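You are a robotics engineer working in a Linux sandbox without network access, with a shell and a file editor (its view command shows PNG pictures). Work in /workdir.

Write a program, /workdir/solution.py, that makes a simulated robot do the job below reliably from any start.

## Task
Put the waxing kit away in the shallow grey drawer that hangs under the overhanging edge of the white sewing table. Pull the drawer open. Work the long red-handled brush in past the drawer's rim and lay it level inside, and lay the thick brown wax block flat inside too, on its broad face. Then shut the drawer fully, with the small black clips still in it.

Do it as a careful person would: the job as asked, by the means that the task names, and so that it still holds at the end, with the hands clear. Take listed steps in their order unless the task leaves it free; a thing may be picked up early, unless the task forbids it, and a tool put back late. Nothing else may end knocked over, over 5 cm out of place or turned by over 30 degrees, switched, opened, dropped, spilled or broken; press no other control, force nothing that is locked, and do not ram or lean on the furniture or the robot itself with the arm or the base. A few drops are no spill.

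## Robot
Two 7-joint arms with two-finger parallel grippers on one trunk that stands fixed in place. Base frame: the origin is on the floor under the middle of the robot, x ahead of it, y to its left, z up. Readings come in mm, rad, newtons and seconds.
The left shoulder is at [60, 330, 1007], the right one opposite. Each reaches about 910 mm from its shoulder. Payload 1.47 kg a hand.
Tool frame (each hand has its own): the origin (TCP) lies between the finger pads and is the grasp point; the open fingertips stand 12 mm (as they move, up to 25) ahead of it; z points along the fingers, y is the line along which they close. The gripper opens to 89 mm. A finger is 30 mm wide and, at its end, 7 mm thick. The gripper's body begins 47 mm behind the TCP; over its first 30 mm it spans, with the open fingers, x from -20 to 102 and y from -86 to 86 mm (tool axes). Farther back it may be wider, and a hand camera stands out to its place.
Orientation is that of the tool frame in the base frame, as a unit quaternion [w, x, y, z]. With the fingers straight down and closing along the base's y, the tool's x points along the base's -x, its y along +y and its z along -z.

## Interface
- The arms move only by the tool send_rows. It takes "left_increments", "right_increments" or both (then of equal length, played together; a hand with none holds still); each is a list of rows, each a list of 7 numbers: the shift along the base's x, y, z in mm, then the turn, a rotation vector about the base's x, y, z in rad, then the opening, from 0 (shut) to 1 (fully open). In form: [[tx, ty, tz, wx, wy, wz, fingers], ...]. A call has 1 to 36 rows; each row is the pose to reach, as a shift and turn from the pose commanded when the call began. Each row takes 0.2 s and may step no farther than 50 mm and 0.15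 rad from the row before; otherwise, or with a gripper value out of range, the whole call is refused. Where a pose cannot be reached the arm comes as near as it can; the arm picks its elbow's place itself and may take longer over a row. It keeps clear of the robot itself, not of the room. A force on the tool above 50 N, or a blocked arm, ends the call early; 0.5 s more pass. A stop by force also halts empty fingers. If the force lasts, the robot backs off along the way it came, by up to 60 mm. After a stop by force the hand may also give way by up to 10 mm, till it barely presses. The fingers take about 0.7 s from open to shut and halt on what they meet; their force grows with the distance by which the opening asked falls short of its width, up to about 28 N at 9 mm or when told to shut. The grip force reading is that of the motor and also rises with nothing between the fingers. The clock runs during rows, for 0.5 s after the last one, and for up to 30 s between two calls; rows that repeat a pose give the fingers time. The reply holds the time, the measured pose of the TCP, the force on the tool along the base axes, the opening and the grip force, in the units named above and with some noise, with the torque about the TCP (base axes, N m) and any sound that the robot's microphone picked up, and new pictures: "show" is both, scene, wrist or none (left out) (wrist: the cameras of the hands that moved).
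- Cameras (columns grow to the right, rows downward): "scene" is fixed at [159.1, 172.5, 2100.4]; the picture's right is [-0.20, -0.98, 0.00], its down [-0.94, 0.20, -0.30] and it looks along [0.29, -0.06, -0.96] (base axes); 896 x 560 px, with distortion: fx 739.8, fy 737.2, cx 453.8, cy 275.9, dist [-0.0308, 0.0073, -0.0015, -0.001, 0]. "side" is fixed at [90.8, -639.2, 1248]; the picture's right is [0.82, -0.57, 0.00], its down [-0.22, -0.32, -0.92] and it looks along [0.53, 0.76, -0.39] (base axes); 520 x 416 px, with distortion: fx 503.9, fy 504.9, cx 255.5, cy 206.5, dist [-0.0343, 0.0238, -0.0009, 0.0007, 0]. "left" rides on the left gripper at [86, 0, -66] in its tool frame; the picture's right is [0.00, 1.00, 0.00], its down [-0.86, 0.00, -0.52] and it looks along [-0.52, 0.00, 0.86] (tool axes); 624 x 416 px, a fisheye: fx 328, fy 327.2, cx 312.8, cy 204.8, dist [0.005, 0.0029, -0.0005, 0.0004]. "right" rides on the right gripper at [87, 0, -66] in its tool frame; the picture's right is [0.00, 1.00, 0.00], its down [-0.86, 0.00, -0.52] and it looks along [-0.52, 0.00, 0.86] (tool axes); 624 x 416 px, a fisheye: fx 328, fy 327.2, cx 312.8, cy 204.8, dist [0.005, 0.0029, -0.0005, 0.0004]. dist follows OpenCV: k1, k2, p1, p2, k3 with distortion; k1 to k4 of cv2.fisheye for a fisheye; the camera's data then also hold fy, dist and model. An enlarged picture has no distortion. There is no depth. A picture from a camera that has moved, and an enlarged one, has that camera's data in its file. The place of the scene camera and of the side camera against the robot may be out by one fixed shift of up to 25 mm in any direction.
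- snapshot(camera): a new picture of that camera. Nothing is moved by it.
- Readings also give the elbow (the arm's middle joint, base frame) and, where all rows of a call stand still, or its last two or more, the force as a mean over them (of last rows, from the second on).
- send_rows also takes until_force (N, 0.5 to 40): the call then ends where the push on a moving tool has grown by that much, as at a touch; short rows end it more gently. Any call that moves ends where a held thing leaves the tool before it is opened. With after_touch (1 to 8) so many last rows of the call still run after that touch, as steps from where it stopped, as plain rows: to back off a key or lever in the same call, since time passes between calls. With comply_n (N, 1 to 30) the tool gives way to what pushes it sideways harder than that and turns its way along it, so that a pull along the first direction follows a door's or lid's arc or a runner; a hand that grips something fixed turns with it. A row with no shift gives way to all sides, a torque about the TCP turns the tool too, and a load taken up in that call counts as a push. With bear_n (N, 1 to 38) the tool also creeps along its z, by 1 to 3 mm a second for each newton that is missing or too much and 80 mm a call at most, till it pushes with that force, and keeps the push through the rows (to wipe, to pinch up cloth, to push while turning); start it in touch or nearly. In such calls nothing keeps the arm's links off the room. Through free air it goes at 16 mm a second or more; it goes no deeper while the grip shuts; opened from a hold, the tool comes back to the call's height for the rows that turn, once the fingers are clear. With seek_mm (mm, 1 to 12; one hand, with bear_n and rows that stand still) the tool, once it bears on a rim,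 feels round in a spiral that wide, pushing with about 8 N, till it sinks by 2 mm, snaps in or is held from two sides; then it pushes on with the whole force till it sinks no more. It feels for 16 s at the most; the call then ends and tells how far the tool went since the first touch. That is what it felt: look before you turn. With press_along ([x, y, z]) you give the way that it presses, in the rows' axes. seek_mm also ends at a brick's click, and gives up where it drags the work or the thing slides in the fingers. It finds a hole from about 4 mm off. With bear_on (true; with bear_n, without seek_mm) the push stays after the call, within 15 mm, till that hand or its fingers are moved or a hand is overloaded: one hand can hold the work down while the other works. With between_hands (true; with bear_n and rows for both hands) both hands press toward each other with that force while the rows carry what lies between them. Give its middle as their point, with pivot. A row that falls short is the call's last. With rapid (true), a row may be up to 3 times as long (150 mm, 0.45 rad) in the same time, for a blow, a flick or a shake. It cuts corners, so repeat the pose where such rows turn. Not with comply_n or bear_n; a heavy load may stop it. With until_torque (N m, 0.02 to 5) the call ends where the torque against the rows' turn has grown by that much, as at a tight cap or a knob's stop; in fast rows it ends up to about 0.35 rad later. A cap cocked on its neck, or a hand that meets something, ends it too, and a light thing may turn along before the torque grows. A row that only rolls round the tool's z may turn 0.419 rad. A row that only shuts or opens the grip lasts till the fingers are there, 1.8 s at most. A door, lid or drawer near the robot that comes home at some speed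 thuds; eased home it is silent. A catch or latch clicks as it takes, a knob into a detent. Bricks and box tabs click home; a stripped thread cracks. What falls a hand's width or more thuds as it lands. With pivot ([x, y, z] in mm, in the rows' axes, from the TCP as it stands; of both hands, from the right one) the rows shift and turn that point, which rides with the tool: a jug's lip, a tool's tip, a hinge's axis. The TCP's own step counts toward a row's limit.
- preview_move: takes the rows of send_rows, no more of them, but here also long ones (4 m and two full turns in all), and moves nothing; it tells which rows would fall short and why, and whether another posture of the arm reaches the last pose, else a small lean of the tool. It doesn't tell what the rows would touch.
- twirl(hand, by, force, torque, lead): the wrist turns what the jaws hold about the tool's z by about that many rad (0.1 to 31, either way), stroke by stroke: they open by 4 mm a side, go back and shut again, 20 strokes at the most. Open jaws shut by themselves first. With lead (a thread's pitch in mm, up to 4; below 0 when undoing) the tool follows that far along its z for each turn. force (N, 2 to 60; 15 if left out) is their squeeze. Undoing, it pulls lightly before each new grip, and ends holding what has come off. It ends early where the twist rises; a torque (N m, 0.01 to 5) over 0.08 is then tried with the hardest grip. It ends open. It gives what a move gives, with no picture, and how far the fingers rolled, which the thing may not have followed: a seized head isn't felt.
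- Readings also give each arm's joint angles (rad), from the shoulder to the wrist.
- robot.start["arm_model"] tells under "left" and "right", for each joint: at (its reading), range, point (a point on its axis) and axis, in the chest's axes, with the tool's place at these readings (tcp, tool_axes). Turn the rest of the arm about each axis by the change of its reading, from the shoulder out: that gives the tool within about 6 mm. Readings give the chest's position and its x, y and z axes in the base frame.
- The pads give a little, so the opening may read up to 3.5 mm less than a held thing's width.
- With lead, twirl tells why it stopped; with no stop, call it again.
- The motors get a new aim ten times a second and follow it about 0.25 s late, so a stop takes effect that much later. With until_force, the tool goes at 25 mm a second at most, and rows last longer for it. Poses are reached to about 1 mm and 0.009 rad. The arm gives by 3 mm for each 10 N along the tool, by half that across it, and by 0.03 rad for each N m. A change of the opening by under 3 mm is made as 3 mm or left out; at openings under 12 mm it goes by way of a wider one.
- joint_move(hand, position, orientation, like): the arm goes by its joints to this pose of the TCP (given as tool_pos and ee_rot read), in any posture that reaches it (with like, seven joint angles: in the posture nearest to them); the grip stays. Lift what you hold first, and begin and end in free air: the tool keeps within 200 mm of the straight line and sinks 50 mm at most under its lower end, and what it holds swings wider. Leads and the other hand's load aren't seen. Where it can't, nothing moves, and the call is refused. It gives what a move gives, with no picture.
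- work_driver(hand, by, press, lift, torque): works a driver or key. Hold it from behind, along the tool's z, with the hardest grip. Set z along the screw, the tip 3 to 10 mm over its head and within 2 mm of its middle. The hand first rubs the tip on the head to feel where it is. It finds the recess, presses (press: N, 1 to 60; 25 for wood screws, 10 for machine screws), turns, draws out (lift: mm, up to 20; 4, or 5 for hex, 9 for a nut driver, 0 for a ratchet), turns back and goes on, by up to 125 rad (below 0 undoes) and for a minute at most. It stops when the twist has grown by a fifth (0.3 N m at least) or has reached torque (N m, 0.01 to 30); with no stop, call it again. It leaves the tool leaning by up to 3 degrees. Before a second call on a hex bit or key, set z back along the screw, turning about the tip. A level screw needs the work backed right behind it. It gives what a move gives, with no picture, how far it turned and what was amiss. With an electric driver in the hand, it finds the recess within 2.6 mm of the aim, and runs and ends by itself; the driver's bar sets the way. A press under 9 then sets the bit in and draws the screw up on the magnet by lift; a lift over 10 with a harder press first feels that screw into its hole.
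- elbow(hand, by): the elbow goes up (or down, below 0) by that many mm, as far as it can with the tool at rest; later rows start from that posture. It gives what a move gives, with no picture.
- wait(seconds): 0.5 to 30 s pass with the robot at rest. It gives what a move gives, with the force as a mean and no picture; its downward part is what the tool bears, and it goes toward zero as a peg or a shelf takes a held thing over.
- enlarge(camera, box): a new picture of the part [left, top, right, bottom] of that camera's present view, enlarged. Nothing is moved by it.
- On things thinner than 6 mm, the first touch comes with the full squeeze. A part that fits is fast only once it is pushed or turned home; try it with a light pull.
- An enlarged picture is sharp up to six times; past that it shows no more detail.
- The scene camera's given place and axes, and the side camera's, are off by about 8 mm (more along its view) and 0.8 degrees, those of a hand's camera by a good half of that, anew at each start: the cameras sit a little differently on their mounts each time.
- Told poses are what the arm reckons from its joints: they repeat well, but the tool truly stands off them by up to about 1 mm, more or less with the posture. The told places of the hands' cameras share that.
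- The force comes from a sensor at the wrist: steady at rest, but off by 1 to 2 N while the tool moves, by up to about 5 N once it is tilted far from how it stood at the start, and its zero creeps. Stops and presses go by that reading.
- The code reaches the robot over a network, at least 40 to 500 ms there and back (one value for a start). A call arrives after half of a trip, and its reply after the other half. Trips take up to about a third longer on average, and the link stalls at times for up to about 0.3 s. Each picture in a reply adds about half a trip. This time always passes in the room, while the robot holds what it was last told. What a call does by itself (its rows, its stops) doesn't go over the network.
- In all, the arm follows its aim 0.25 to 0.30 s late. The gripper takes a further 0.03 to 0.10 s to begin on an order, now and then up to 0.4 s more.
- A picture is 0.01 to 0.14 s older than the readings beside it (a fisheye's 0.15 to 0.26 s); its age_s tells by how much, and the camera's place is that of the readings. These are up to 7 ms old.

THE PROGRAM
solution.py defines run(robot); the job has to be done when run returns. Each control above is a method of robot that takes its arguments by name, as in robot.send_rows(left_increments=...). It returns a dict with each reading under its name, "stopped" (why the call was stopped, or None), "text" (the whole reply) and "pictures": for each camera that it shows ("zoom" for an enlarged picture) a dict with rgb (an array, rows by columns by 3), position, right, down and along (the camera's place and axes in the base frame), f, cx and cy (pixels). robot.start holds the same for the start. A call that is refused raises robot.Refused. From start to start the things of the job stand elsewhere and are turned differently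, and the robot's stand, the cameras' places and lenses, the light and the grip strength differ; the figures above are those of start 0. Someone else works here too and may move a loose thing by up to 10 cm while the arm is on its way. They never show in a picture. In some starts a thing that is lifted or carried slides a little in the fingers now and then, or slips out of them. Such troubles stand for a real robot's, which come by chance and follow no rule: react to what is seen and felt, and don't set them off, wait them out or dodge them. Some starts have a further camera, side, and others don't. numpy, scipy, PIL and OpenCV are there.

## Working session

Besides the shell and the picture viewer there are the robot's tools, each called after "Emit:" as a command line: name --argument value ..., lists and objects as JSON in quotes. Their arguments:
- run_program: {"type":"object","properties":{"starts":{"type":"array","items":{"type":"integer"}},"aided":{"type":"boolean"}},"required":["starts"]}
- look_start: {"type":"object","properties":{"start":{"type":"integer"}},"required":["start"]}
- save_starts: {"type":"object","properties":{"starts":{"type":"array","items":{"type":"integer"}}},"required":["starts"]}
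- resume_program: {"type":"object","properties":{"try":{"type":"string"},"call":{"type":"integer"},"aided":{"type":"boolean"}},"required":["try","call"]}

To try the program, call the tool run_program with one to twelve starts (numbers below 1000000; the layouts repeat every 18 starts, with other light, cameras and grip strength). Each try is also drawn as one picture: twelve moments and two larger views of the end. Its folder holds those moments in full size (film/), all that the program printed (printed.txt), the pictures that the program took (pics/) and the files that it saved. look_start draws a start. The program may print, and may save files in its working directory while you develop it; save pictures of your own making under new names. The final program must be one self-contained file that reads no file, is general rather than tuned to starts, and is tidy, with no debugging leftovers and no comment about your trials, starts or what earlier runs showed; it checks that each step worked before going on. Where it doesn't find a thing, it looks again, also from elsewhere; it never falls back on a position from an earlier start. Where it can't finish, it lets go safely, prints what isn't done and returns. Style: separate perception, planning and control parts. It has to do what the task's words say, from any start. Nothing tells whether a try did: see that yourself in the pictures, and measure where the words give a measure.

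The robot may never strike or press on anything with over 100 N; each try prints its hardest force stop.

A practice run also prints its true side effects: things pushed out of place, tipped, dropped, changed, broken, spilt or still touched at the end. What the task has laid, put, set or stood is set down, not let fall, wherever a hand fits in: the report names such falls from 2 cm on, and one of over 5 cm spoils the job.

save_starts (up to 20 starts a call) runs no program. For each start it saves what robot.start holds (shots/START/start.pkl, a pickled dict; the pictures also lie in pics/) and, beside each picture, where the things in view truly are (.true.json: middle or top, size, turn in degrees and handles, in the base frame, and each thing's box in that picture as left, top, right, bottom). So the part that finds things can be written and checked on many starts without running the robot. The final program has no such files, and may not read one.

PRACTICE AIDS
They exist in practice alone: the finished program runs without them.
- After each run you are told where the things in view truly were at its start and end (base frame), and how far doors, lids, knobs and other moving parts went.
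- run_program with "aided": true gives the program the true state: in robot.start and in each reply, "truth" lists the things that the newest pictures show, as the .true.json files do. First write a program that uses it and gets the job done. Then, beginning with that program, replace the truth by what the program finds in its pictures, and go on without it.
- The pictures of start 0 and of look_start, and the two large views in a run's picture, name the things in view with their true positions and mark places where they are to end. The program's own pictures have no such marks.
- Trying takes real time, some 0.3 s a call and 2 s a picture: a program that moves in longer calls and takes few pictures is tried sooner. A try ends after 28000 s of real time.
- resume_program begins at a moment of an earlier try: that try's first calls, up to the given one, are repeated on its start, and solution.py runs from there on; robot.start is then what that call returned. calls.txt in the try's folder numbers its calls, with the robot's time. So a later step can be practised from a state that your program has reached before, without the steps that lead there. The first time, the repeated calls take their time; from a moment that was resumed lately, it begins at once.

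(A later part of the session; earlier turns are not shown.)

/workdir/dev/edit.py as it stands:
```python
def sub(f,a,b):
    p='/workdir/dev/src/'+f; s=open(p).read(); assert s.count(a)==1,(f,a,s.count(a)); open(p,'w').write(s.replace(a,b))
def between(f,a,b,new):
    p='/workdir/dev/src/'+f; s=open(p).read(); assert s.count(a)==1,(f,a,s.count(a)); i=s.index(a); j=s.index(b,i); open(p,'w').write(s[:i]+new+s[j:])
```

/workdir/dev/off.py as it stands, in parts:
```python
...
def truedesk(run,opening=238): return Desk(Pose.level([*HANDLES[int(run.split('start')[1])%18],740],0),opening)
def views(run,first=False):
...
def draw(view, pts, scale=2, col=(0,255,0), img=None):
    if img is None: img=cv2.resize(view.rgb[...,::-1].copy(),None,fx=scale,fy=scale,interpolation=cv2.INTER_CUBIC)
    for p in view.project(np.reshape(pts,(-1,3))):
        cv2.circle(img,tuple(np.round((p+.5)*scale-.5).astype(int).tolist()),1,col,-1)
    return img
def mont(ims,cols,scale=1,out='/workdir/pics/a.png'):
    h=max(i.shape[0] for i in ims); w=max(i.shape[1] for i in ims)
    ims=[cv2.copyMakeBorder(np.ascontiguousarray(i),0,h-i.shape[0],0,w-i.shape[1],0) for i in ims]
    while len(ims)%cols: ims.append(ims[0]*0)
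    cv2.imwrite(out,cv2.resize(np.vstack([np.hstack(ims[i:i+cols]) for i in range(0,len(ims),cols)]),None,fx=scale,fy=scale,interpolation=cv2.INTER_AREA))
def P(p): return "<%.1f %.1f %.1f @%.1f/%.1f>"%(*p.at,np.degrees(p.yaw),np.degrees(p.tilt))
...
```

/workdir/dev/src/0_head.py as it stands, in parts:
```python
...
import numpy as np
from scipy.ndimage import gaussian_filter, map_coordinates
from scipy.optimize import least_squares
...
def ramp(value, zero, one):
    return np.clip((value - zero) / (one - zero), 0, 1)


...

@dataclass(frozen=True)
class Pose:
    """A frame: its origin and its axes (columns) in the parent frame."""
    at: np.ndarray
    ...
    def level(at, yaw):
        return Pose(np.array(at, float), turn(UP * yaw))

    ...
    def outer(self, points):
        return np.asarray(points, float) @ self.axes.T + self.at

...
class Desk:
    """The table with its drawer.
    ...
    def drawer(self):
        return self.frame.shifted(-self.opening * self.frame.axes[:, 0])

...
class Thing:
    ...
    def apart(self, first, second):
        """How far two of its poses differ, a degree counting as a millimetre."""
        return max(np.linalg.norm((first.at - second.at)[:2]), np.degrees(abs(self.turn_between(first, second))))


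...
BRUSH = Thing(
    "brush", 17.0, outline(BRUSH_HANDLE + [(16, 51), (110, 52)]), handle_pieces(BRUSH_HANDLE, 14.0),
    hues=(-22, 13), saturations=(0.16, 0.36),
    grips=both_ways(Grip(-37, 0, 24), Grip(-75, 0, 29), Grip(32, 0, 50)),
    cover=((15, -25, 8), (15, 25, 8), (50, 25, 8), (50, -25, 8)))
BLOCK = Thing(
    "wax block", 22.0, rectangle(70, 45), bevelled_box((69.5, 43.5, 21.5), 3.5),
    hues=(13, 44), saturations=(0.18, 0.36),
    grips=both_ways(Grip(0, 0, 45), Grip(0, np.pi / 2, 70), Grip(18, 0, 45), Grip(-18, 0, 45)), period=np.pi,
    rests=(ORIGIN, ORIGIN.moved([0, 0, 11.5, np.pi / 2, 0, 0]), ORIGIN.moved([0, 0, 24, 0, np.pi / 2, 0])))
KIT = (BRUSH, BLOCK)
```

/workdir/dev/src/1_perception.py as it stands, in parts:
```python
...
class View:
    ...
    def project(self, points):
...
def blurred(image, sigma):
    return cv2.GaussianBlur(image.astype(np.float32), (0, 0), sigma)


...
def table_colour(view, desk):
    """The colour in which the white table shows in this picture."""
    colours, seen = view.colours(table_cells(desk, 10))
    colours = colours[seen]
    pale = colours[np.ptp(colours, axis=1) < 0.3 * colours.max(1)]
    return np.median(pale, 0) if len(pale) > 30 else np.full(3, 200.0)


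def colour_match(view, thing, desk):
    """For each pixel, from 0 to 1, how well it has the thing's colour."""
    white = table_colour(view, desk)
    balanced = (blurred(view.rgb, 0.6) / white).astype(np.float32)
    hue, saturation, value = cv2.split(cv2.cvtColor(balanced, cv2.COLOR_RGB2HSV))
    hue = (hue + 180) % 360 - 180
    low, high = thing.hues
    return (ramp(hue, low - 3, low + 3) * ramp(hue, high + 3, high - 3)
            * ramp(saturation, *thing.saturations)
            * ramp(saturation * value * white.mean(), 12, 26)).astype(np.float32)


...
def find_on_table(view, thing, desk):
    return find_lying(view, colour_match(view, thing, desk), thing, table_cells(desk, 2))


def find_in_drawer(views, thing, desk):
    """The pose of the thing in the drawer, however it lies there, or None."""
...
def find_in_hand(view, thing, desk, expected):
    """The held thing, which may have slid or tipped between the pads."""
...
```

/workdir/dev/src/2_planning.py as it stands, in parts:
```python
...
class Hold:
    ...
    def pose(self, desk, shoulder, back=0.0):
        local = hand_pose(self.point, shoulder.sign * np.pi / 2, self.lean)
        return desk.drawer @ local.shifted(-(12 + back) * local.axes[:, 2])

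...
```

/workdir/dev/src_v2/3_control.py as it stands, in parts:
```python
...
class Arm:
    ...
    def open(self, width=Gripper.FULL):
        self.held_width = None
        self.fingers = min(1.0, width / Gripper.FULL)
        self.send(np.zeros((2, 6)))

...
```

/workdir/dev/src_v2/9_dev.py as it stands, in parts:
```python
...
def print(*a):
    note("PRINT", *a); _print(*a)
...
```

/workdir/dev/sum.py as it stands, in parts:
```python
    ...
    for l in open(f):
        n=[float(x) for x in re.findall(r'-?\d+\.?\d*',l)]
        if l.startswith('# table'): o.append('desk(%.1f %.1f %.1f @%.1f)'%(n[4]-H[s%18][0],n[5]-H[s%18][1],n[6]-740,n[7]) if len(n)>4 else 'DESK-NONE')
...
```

```bash
cd /workdir; python3 dev/sum.py 014; grep -n -B16 -A3 "Setback: the fingers met" runs/014_start109/log.txt | cut -c1-200 | sed 's/ q\[[^]]*\]//'; grep "sighting wax" runs/014_start109/log.txt; grep -B2 "Setback: what" runs/014_start1{09,10}/log.txt | cut -c1-220
```

```text
100 desk(-1.9 0.5 1.0 @0.3) o238-2.5 c6099 G(-37 0 w24 p0) h(0 2 1 t0 q0.96) m6 z1.2 o238-2.5 q0.87/0.88 c5990 G(0 90 w70 p8) G(0 0 w45 p0) h(2 2 -4 t3 q0.92) m11 z1.0 o238-2.5 q0.87/0.87 q0.96/0.95 c5837 o0-2.0 Done
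101 desk(0.5 0.9 0.4 @0.0) o238-1.0 c6092 G(-37 0 w24 p0) h(1 2 -1 t8 q0.95) m7 z-0.9 o238-1.0 q0.90/0.91 c6088 G(0 0 w45 p0) h(0 0 -2 t1 q0.94) m11 z4.8 o238-1.0 q0.90/0.91 q0.94/0.95 c5877 o0-1.0 Done
102 desk(0.0 -0.9 0.7 @-1.0) o238+2.5 c5864 G(-37 0 w24 p0) h(0 1 0 t0 q0.96) m6 z1.2 o238+2.5 q0.87/0.88 c7259 G(0 180 w45 p0) h(2 2 1 t0 q0.94) m9 z0.9 o238+2.0 q0.87/0.88 q0.90/0.93 c6648 o0-2.0 Done
103 desk(0.4 0.9 -0.1 @-0.2) o238-1.0 c6192 G(-37 180 w24 p0) G(-37 180 w24 p0) h(-1 -3 3 t3 q0.84) m7 z1.3 o238-1.0 q0.88/0.90 c6127 G(0 180 w45 p8) h(-1 1 -0 t1 q0.92) m10 z1.0 o238-1.0 q0.88/0.90 q0.95/0.95 c5851 o0-2.0 Done
104 desk(-0.5 -0.5 0.6 @-0.4) o237+0.5 c5989 G(-37 0 w24 p0) G(-37 0 w24 p0) h(0 1 -1 t7 q0.96) m6 z-1.3 o237+1.0 q0.89/0.90 c5900 G(0 0 w45 p8) h(0 -0 -0 t1 q0.92) m11 z1.0 o237+0.5 q0.88/0.90 q0.95/0.95 c5486 o0-2.0 Done
105 desk(-0.8 -2.4 -0.4 @-0.8) o237+2.0 c6172 G(-37 0 w24 p0) h(-0 1 -1 t5 q0.87) m6 z-0.8 o237+1.5 q0.86/0.87 c6129 G(0 180 w45 p0) h(4 1 2 t1 q0.96) m12 z1.2 o237+2.0 q0.86/0.87 q0.88/0.89 c6382 o0-1.0 Done
106 desk(-0.1 -0.6 0.5 @-0.3) o232+1.0 c5942 G(-37 0 w24 p0) h(0 2 0 t3 q0.94) m7 z4.2 o232+1.0 q0.89/0.90 c5971 G(0 0 w45 p0) h(-1 -2 -4 t1 q0.94) m10 z6.2 o232+1.0 q0.89/0.91 q0.94/0.95 c5755 o0+0.5 Done
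107 desk(-0.6 -0.7 0.2 @0.4) o238-1.0 c6136 G(-37 0 w24 p0) h(0 2 2 t1 q0.93) m6 z0.8 o238-0.5 q0.89/0.91 c6038 G(0 180 w45 p0) h(-0 1 -2 t1 q0.92) m10 z1.2 o238-0.5 q0.88/0.91 q0.95/0.95 c5833 o0-0.5 Done
108 desk(0.0 -1.0 -0.6 @0.1) o238+0.5 c6042 G(-37 0 w24 p0) h(0 2 -3 t10 q0.96) m6 z0.4 o238+0.0 q0.89/0.91 c5922 G(0 0 w45 p15) h(1 2 -8 t5 q0.91) m12 z12.7 o238+0.5 q0.90/0.92 q0.94/0.94 c5674 o0-1.0 Done
109 desk(-2.6 -3.0 0.0 @-0.3) o238-1.0 c5802 G(-37 180 w24 p0) h(0 -2 2 t5 q0.76) m6 z1.0 o238-0.5 q0.92/0.92 c5882 G(0 180 w45 p0) Setback: what the left hand held has left the fingers o238-0.5 q0.80/0.79 q0.89/0.94 c6351 G(0 180 w45 p0) Setback: the fingers met something on their way to the wax block o238-0.5 q0.84/0.83 q0.90/0.94 c6391 G(0 180 w45 p0) h(3 2 2 t23 q0.74) m11 z0.4 o238-0.5 q0.91/0.92 q0.87/0.86 c6009 o0-1.5 Done
110 desk(-0.9 -3.3 0.1 @-0.4) o238+2.0 c5858 G(-37 180 w24 p0) h(1 -3 2 t6 q0.75) m8 z0.9 o238+2.0 q0.90/0.91 c6616 G(0 0 w45 p0) Setback: what the left hand held has left the fingers o238+2.0 q0.89/0.91 c6797 G(0 0 w45 p0) h(2 -1 2 t1 q0.94) m9 z5.2 o238+2.0 q0.90/0.91 q0.76/0.75 c6044 o0+1.0 Done
111 desk(0.4 -0.8 0.2 @0.4) o238-0.5 c5972 G(-37 180 w24 p0) h(-0 -2 3 t5 q0.71) m7 z1.2 o238-0.5 q0.89/0.90 c5901 G(0 0 w45 p0) G(0 0 w45 p0) h(1 1 -2 t1 q0.95) m11 z1.2 o238-0.5 q0.89/0.90 q0.95/0.94 c5584 o0+1.0 Done
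98-77 t218  l n5 d[0,0,50]  -> [556.9,-28.0,989.7] F[0.4,-0.3,-0.1] w12.0   
99-78 t222  l n1 d[0,0,0]  -> [359.5,420.4,1040.2] F[0.4,-0.4,0.0] w12.0   
100-79 t226  r n17 d[223,362,-45]  -> [583.1,-58.2,994.8] F[-0.1,-0.2,0.2] w88.8   
101-80 VIEW 19 
102-81 t230  r n6 d[-94,-14,0]  -> [489.6,-72.8,995.1] F[-0.3,0.1,0.0] w88.8   
103-82 VIEW 20 
104-# opening 238.10 237.60
105-# resting/askew 0.80 0.79
106-# resting/askew 0.89 0.94
107-# inside ((brush <561.2 -68.2 719.5 @-75.5> 0.00) (wax block <513.1 -36.6 722.0 @27.9> 0.00))
108-# clips 6351 (119.00 -120.00) (170.00 42.00)
109-# grip G(0 180 w45 p0)
110-83 t238 cpu2.5 r n15 d[24,36,-115]  -> [513.0,-35.7,880.4] F[-0.4,0.0,0.1] w58.8   
111-84 t239  r n3 d[0,-1,0]  -> [512.9,-37.1,880.3] F[-0.1,0.1,0.0] w58.8   
112-85 t245  r n25 d[0,0,-73] {'until_force': 4} -> [513.1,-36.8,806.5] F[-0.2,0.3,0.1] w58.8   
113-86 t250  r n24 d[0,0,-71] {'until_force': 4} -> [513.6,-36.5,741.6] F[-0.2,0.0,0.1] w58.8 STOP stopped in row 24 (right hand): touch; the commanded pose now lies on
114:# PRINT Setback: the fingers met something on their way to the wax block
115-87 t254  r n13 d[0,0,203]  -> [513.4,-36.8,945.6] F[-0.3,-0.1,-0.2] w58.8   
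116-88 t258  r n15 d[70,-21,49]  -> [583.7,-57.6,995.2] F[-0.4,0.1,0.3] w88.8   
117-89 VIEW 21 
# sighting wax block <681.2 51.1 831.0 @-29.1> 0.94 1.00
runs/014_start109/log.txt-73 t209  l n7 d[-27,-70,0]  -> [657.3,-21.5,880.1] F[0.2,-0.2,-0.8] w44.9 q[0.6,0.9,-0.2,0.9,0.1,1.3,0.7]   
runs/014_start109/log.txt-74 t211  l n14 d[-197,-14,0]  -> [556.9,-27.9,879.8] F[0.1,0.1,0.0] w0.0 q[0.8,0.6,-0.2,1.5,0.1,1.1,0.8] STOP stopped in row 7 (left hand): the held thing left the tool; the commanded pose is no
runs/014_start109/log.txt:# PRINT Setback: what the left hand held has left the fingers
--
runs/014_start110/log.txt-70 t213  l n3 d[0,0,0]  -> [706.7,258.2,845.7] F[-0.1,0.1,0.3] w45.2 q[0.2,0.7,-0.2,1.3,0.1,1.1,-0.1]   
runs/014_start110/log.txt-71 t215  l n5 d[0,0,35]  -> [707.6,258.6,880.6] F[-0.2,-0.1,0.2] w19.2 q[0.2,0.7,-0.2,1.3,0.1,1.2,-0.1] STOP stopped in row 5 (left hand): the held thing left the tool; the commanded pose is now
runs/014_start110/log.txt:# PRINT Setback: what the left hand held has left the fingers
```

```bash
cd /workdir && sed -n 117,150p runs/014_start109/log.txt | cut -c1-170 | sed 's/ q\[[^]]*\]//'; cat > /tmp/t.py <<'E'
exec(open('/workdir/dev/off.py').read())
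V=views('014_start109'); W=views('014_start110'); X=views('014_start111')
ih=lambda V:[v for v in V if v.tag=='set_down']
mont([v.rgb[...,::-1] for v in (V[20],V[22],ih(V)[-1],V[25],W[-2],ih(X)[0])],2)
E
python3 /tmp/t.py
```

```text
89 VIEW 21 
90 t261  r n6 d[-94,-15,0]  -> [489.2,-73.3,994.4] F[-0.1,-0.1,0.0] w88.8   
91 VIEW 22 
# opening 238.10 237.60
# resting/askew 0.84 0.83
# resting/askew 0.90 0.94
# inside ((brush <563.1 -68.1 719.5 @-76.4> 0.00) (wax block <513.4 -36.4 722.0 @27.7> 0.00))
# clips 6391 (120.00 -122.00) (170.00 42.00)
# grip G(0 180 w45 p0)
92 t269 cpu2.2 r n15 d[24,37,-114]  -> [513.1,-35.8,880.4] F[-0.5,0.0,0.2] w58.8   
93 t270  r n3 d[0,-1,0]  -> [513.6,-36.9,880.4] F[-0.2,0.0,0.1] w58.8   
94 t276  r n25 d[0,0,-74] {'until_force': 4} -> [513.4,-36.3,806.2] F[-0.4,0.1,-0.2] w58.8   
95 t282  r n24 d[0,0,-71] {'until_force': 4} -> [513.1,-35.9,735.9] F[-0.3,-0.1,0.1] w58.8   
96 t284  r n3 d[0,0,0]  -> [512.9,-35.8,736.1] F[-0.5,0.2,0.0] w44.9   
97 t287  r n11 d[0,-1,144]  -> [513.7,-36.9,880.0] F[-0.3,0.3,-0.7] w44.9   
98 VIEW 23 
# in hand <513.7 -36.8 865.9 @27.7> <516.7 -35.2 867.5 @27.5> 23.42 0.74 0.79
# place 10.87 <97.0 67.0 -18.0 @17.5> <461.7 -35.3 722.0 @17.2>
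99 t291 cpu0.6 r n7 d[-55,1,0]  -> [457.9,-36.1,879.7] F[-0.3,0.2,-0.2] w44.9   
100 t297  r n25 d[1,0,-121] {'until_force': 5} -> [459.0,-36.0,759.2] F[-0.5,0.1,-0.4] w44.9   
101 t302  r n19 d[0,0,-28] {'until_force': 5} -> [458.9,-36.3,736.3] F[-0.1,0.2,0.3] w44.9 STOP stopped in row 18 (right hand): touch; the
# touch (0.44 0.07 0.40)
102 t303  r n2 d[0,0,0]  -> [458.9,-36.3,736.3] F[-0.2,0.2,0.4] w52.0   
103 t307  r n16 d[0,0,80] {'until_force': 8} -> [458.8,-36.5,816.3] F[0.1,-0.1,0.2] w52.0   
104 t310  r n9 d[0,0,129]  -> [458.7,-36.4,945.2] F[-0.1,0.1,-0.1] w52.0   
105 t314  r n17 d[125,-22,50]  -> [583.7,-58.0,994.7] F[-0.1,0.1,0.3] w88.8   
106 VIEW 24 
107 t317  r n6 d[-94,-14,0]  -> [489.4,-73.0,995.0] F[-0.2,0.3,0.2] w88.8   
108 VIEW 25 
# opening 238.10 237.60
# resting/askew 0.91 0.92
# resting/askew 0.87 0.86
# inside ((brush <562.3 -68.2 719.5 @-76.4> 0.00) (wax block <460.0 -33.9 722.0 @-163.1> 0.00))
# clips 6009 (45.00 -119.00) (170.00 45.00)
```

View /workdir/pics/a.png

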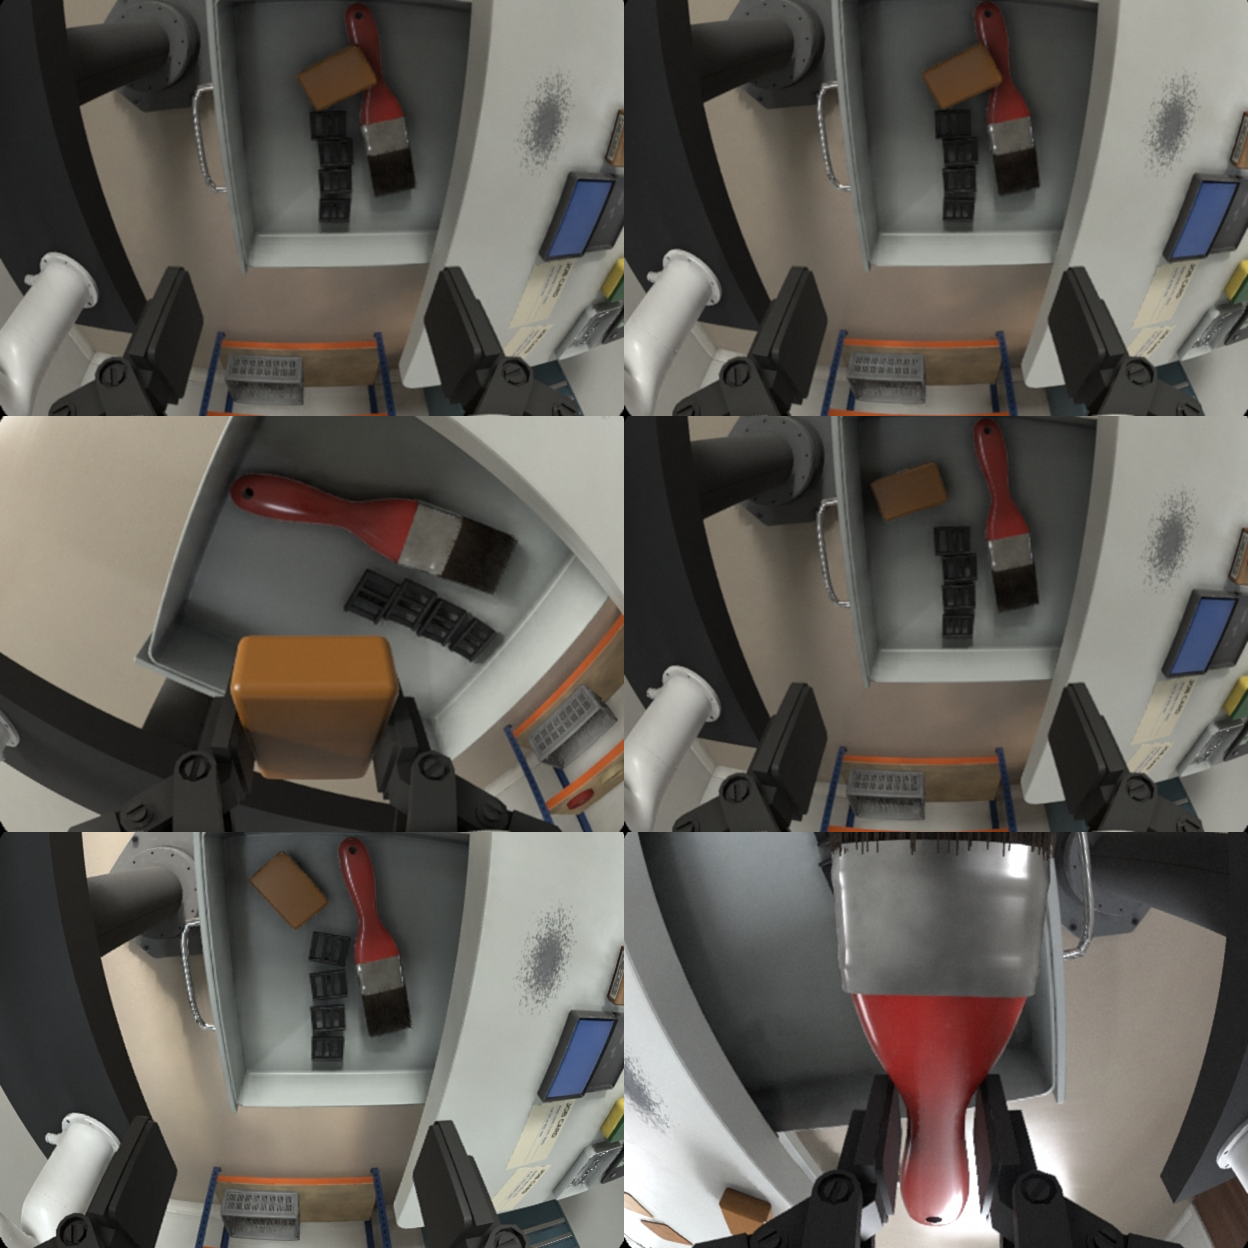

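```bash
cd /workdir && cat > /tmp/t.py <<'E'
exec(open('/workdir/dev/off.py').read())
ims=[]
for r in ('014_start110','014_start109','014_start105'):
    W=views(r); d=truedesk(r)
    for v in W[-3:-1]:
        p=find_in_drawer(W[-3:-1],BLOCK,d); c=v.project(p.at).astype(int); sl=np.s_[max(0,c[1]-50):c[1]+50,c[0]-50:c[0]+50]
        m=colour_match(v,BLOCK,d); w=table_colour(v,d)
        hsv=cv2.cvtColor((blurred(v.rgb,.6)/w).astype(np.float32),cv2.COLOR_RGB2HSV)
        fl=v.project(d.drawer.outer([80,-60,-29])).astype(int)
        print(r,w,hsv[c[1],c[0]],hsv[c[1]+8,c[0]+8],hsv[c[1]-8,c[0]-8],'floor',hsv[fl[1],fl[0]])
        ims+=[v.rgb[sl][...,::-1],np.repeat((m[sl]*255).astype(np.uint8)[...,None],3,2)]
mont(ims,4,2)
E
python3 /tmp/t.py
```

```text
014_start110 [144.1  147.83 141.49] [17.9   0.26  0.64] [17.92  0.26  0.64] [18.83  0.26  0.64] floor [197.58   0.03   0.75]
014_start110 [175.2  179.67 171.97] [25.01  0.46  0.53] [24.97  0.48  0.52] [24.51  0.44  0.54] floor [193.28   0.03   0.75]
014_start109 [168.25 168.4  159.91] [18.2   0.3   0.56] [19.87  0.34  0.57] [19.63  0.3   0.54] floor [198.18   0.02   0.67]
014_start109 [152.5  152.7  144.38] [25.68  0.51  0.46] [25.59  0.54  0.47] [25.28  0.48  0.46] floor [190.66   0.03   0.66]
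014_start105 [177.72 180.82 180.27] [23.    0.35  0.73] [22.63  0.35  0.73] [21.57  0.34  0.73] floor [204.74   0.03   0.71]
014_start105 [174.45 177.06 176.11] [24.24  0.47  0.62] [25.61  0.5   0.63] [24.54  0.45  0.63] floor [195.29   0.03   0.72]
```

View /workdir/pics/a.png

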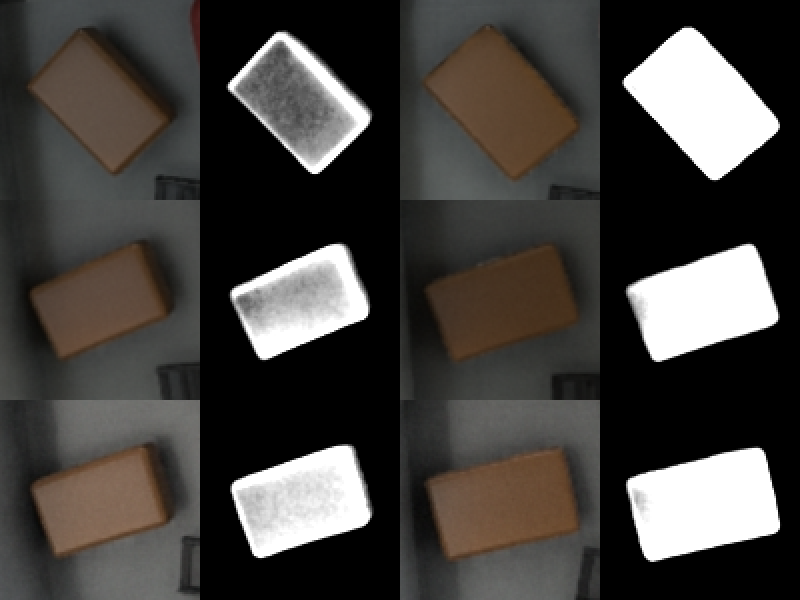

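```bash
cd /workdir && cat > dev/qual.py <<'E'
exec(open('/workdir/dev/off.py').read())
import re
from multiprocessing import Pool
cv2.setNumThreads(1)
def nums(l): return [float(x) for x in re.findall(r'-?\d+\.?\d*',l)]
def one(r):
    V=views(r); L=open(f'/workdir/runs/{r}/log.txt').read().split('\n'); out=[]
    n=nums([l for l in L if l.startswith('# table')][-1]); d=Desk(Pose.level(n[4:7],np.radians(n[7])),238)
    done=set()
    for l in L:
        if ' VIEW ' in l: k=int(l.split()[2])
        if l.startswith('# opening'): d=replace(d,opening=nums(l)[0])
        if l.startswith(('# sighting','# closer')) and k not in done:
            done.add(k); thing=BRUSH if 'brush' in l else BLOCK; n=nums(l)
            S=find_on_table(V[k],thing,d); t=Pose.level(n[:3],np.radians(n[3]))
            true=[s for s in S if thing.apart(s.pose,t)<10]; false=[s for s in S if np.linalg.norm(s.pose.at-t.at)>120 and s.in_view>.3]
            out.append((l.split()[1],thing.name,r,k,true[0].quality if true else 0,max([s.quality for s in false],default=0),thing.apart(S[0].pose,t)))
        if l.startswith('# in hand'):
            n=nums(l); s=find_in_hand(V[k],thing,d,Pose.level(n[:3],np.radians(n[3]))); out.append(('hand',thing.name,r,k,s.quality,0,np.linalg.norm(s.pose.at-n[4:7])))
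        if l.startswith('# inside') and 'wax' in l:
            for t in KIT:
                q=[]; globals()['note']=lambda *a: q.append(a[1:]); p=find_in_drawer(V[k-1:k+1],t,d)
                out.append(('drawer',t.name,r,k,q[0][0],q[0][1]-q[0][0],np.degrees(p.tilt)))
    return out
R=sorted(os.path.basename(p) for a in sys.argv[1:] for p in glob.glob(f'/workdir/runs/{a}_*'))
with Pool(4) as p: O=sum(p.map(one,R),[])
for key in sorted({o[:2] for o in O}):
    X=[o for o in O if o[:2]==key]
    f=lambda i,rev:' '.join('%.2f(%s/%d)'%(o[i],o[2].split('start')[1],o[3]) for o in sorted(X,key=lambda o:o[i],reverse=rev)[:3])
    print(*key,len(X),'lowq',f(4,False),'| false',f(5,True),'| moved',f(6,True))
E
time python3 dev/qual.py 012 013 014
cat > /tmp/t.py <<'E'
exec(open('/workdir/dev/edit.py').read())
H,PE,PL,C,J='0_head.py','1_perception.py','2_planning.py','3_control.py','4_job.py'
sub(H,"import gaussian_filter, map_coordinates","import binary_fill_holes, gaussian_filter, map_coordinates")
between(PE,"    return (ramp(hue, low - 3","\n\n@dataclass",'''    match = (ramp(hue, low - 3, low + 3) * ramp(hue, high + 3, high - 3) * ramp(saturation, *thing.saturations)
             * ramp(saturation * value * white.mean(), 12, 26))
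    # A sheen may pale a whole face, but not the rounded edges about it.
    return np.maximum(match, cv2.erode(binary_fill_holes(match > 0.7).astype(np.uint8), None)).astype(np.float32)
''')
E
python3 /tmp/t.py; python3 dev/qual.py 012 013 014
```

```text
closer brush 66 lowq 0.63(3/12) 0.82(6/12) 0.88(3/15) | false 0.84(108/11) 0.64(109/12) 0.63(103/11) | moved 0.49(3/12) 0.15(103/12) 0.15(103/11)
closer wax block 68 lowq 0.71(111/18) 0.82(106/18) 0.87(4/18) | false 0.91(103/21) 0.87(7/17) 0.87(103/20) | moved 0.30(100/17) 0.26(9/23) 0.26(9/17)
drawer brush 14 lowq 0.79(109/20) 0.84(109/22) 0.86(105/21) | false 0.02(107/21) 0.02(106/21) 0.02(108/21) | moved 0.00(100/23) 0.00(101/21) 0.00(103/24)
drawer wax block 14 lowq 0.76(110/26) 0.86(109/25) 0.88(105/21) | false 0.05(109/22) 0.05(109/20) 0.02(102/21) | moved 0.00(100/23) 0.00(101/21) 0.00(102/21)
hand brush 27 lowq 0.70(111/13) 0.74(110/13) 0.75(2/13) | false 0.00(1/13) 0.00(2/13) 0.00(3/16) | moved 1.05(2/13) 0.74(3/16) 0.59(110/13)
hand wax block 27 lowq 0.77(109/23) 0.80(4/19) 0.86(2/19) | false 0.00(1/21) 0.00(2/19) 0.00(3/22) | moved 5.23(109/23) 3.09(5/24) 3.05(2/19)
sighting brush 30 lowq 0.79(110/10) 0.81(2/10) 0.84(104/10) | false 0.62(11/10) 0.50(0/10) 0.45(105/10) | moved 0.18(5/10) 0.17(110/10) 0.12(111/10)
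sighting wax block 32 lowq 0.75(106/16) 0.88(100/16) 0.92(0/16) | false 0.59(100/16) 0.46(107/16) 0.45(15/18) | moved 0.59(106/16) 0.52(100/16) 0.35(111/16)
closer brush 66 lowq 0.65(3/12) 0.83(6/12) 0.89(3/15) | false 0.84(108/11) 0.67(111/12) 0.65(109/12) | moved 0.66(3/12) 0.15(103/12) 0.15(2/11)
closer wax block 68 lowq 0.73(111/18) 0.82(106/18) 0.88(4/18) | false 0.91(103/21) 0.87(7/17) 0.87(103/20) | moved 0.33(111/18) 0.29(9/22) 0.25(9/23)
drawer brush 14 lowq 0.80(109/20) 0.84(109/22) 0.86(105/21) | false 0.02(107/21) 0.02(106/21) 0.02(108/21) | moved 0.00(100/23) 0.00(101/21) 0.00(103/24)
drawer wax block 14 lowq 0.89(109/25) 0.89(109/20) 0.90(109/22) | false 0.05(109/22) 0.05(109/20) 0.02(102/21) | moved 0.00(100/23) 0.00(101/21) 0.00(102/21)
hand brush 27 lowq 0.72(111/13) 0.74(110/13) 0.75(109/13) | false 0.00(1/13) 0.00(2/13) 0.00(3/16) | moved 1.55(103/16) 1.41(109/13) 1.11(2/13)
hand wax block 27 lowq 0.75(109/23) 0.82(4/19) 0.86(2/19) | false 0.00(1/21) 0.00(2/19) 0.00(3/22) | moved 3.05(2/19) 2.27(103/22) 2.01(12/24)
sighting brush 30 lowq 0.79(110/10) 0.81(2/10) 0.84(104/10) | false 0.62(11/10) 0.49(0/10) 0.46(105/10) | moved 0.20(5/10) 0.17(110/10) 0.12(111/10)
sighting wax block 32 lowq 0.75(106/16) 0.88(100/16) 0.92(0/16) | false 0.59(100/16) 0.58(13/16) 0.46(107/16) | moved 0.59(106/16) 0.52(100/16) 0.35(111/16)
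real	0m53.277s
user	1m37.595s
sys	0m2.458s
```

```bash
cd /workdir && cat > /tmp/t.py <<'E'
exec(open('/workdir/dev/off.py').read())
ims=[]
for r,k,t in (('012_start3',12,BRUSH),('014_start111',18,BLOCK),('014_start106',16,BLOCK),('014_start103',21,BLOCK),('012_start7',17,BLOCK),('014_start108',11,BRUSH)):
    v=views(r)[k]; d=truedesk(r); S=[s for s in find_on_table(v,t,d) if s.quality>.55 and s.in_view>.3]
    print(r,[(P(s.pose),round(s.quality,2),round(s.in_view,2)) for s in S])
    ims.append(draw(v,np.vstack([s.pose.outer(np.insert(t.footprint,2,t.height/2,1)) for s in S]),scale=1))
mont(ims,2)
E
python3 /tmp/t.py | sed 's/np.float64//g'
```

```text
012_start3 [('<916.5 25.1 828.5 @161.9/0.0>', (0.65), (0.69)), ('<1000.4 -1.3 828.5 @-15.8/0.0>', (0.64), (0.69))]
014_start111 [('<673.1 234.9 831.0 @61.5/0.0>', (0.72), (0.52))]
014_start106 [('<672.4 315.4 831.0 @39.9/0.0>', (0.75), (1.0))]
014_start103 [('<779.3 249.6 831.0 @9.1/0.0>', (0.97), (1.0)), ('<779.3 249.6 831.0 @-170.9/0.0>', (0.97), (1.0)), ('<779.3 249.6 831.0 @9.0/0.0>', (0.97), (1.0)), ('<779.3 249.6 831.0 @9.0/0.0>', (0.97), (1.0)), ('<908.0 179.0 831.0 @5.9/0.0>', (0.91), (0.47))]
012_start7 [('<706.1 133.0 831.0 @148.0/0.0>', (0.95), (1.0)), ('<706.1 133.0 831.0 @-31.9/0.0>', (0.95), (1.0)), ('<907.5 216.4 831.0 @7.1/0.0>', (0.87), (0.6)), ('<897.6 202.8 831.0 @94.6/0.0>', (0.71), (0.53))]
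014_start108 [('<670.6 -174.3 828.5 @82.3/0.0>', (0.92), (1.0)), ('<1007.8 8.9 828.5 @5.4/0.0>', (0.84), (0.43)), ('<658.3 -263.4 828.5 @-98.0/0.0>', (0.59), (1.0))]
```

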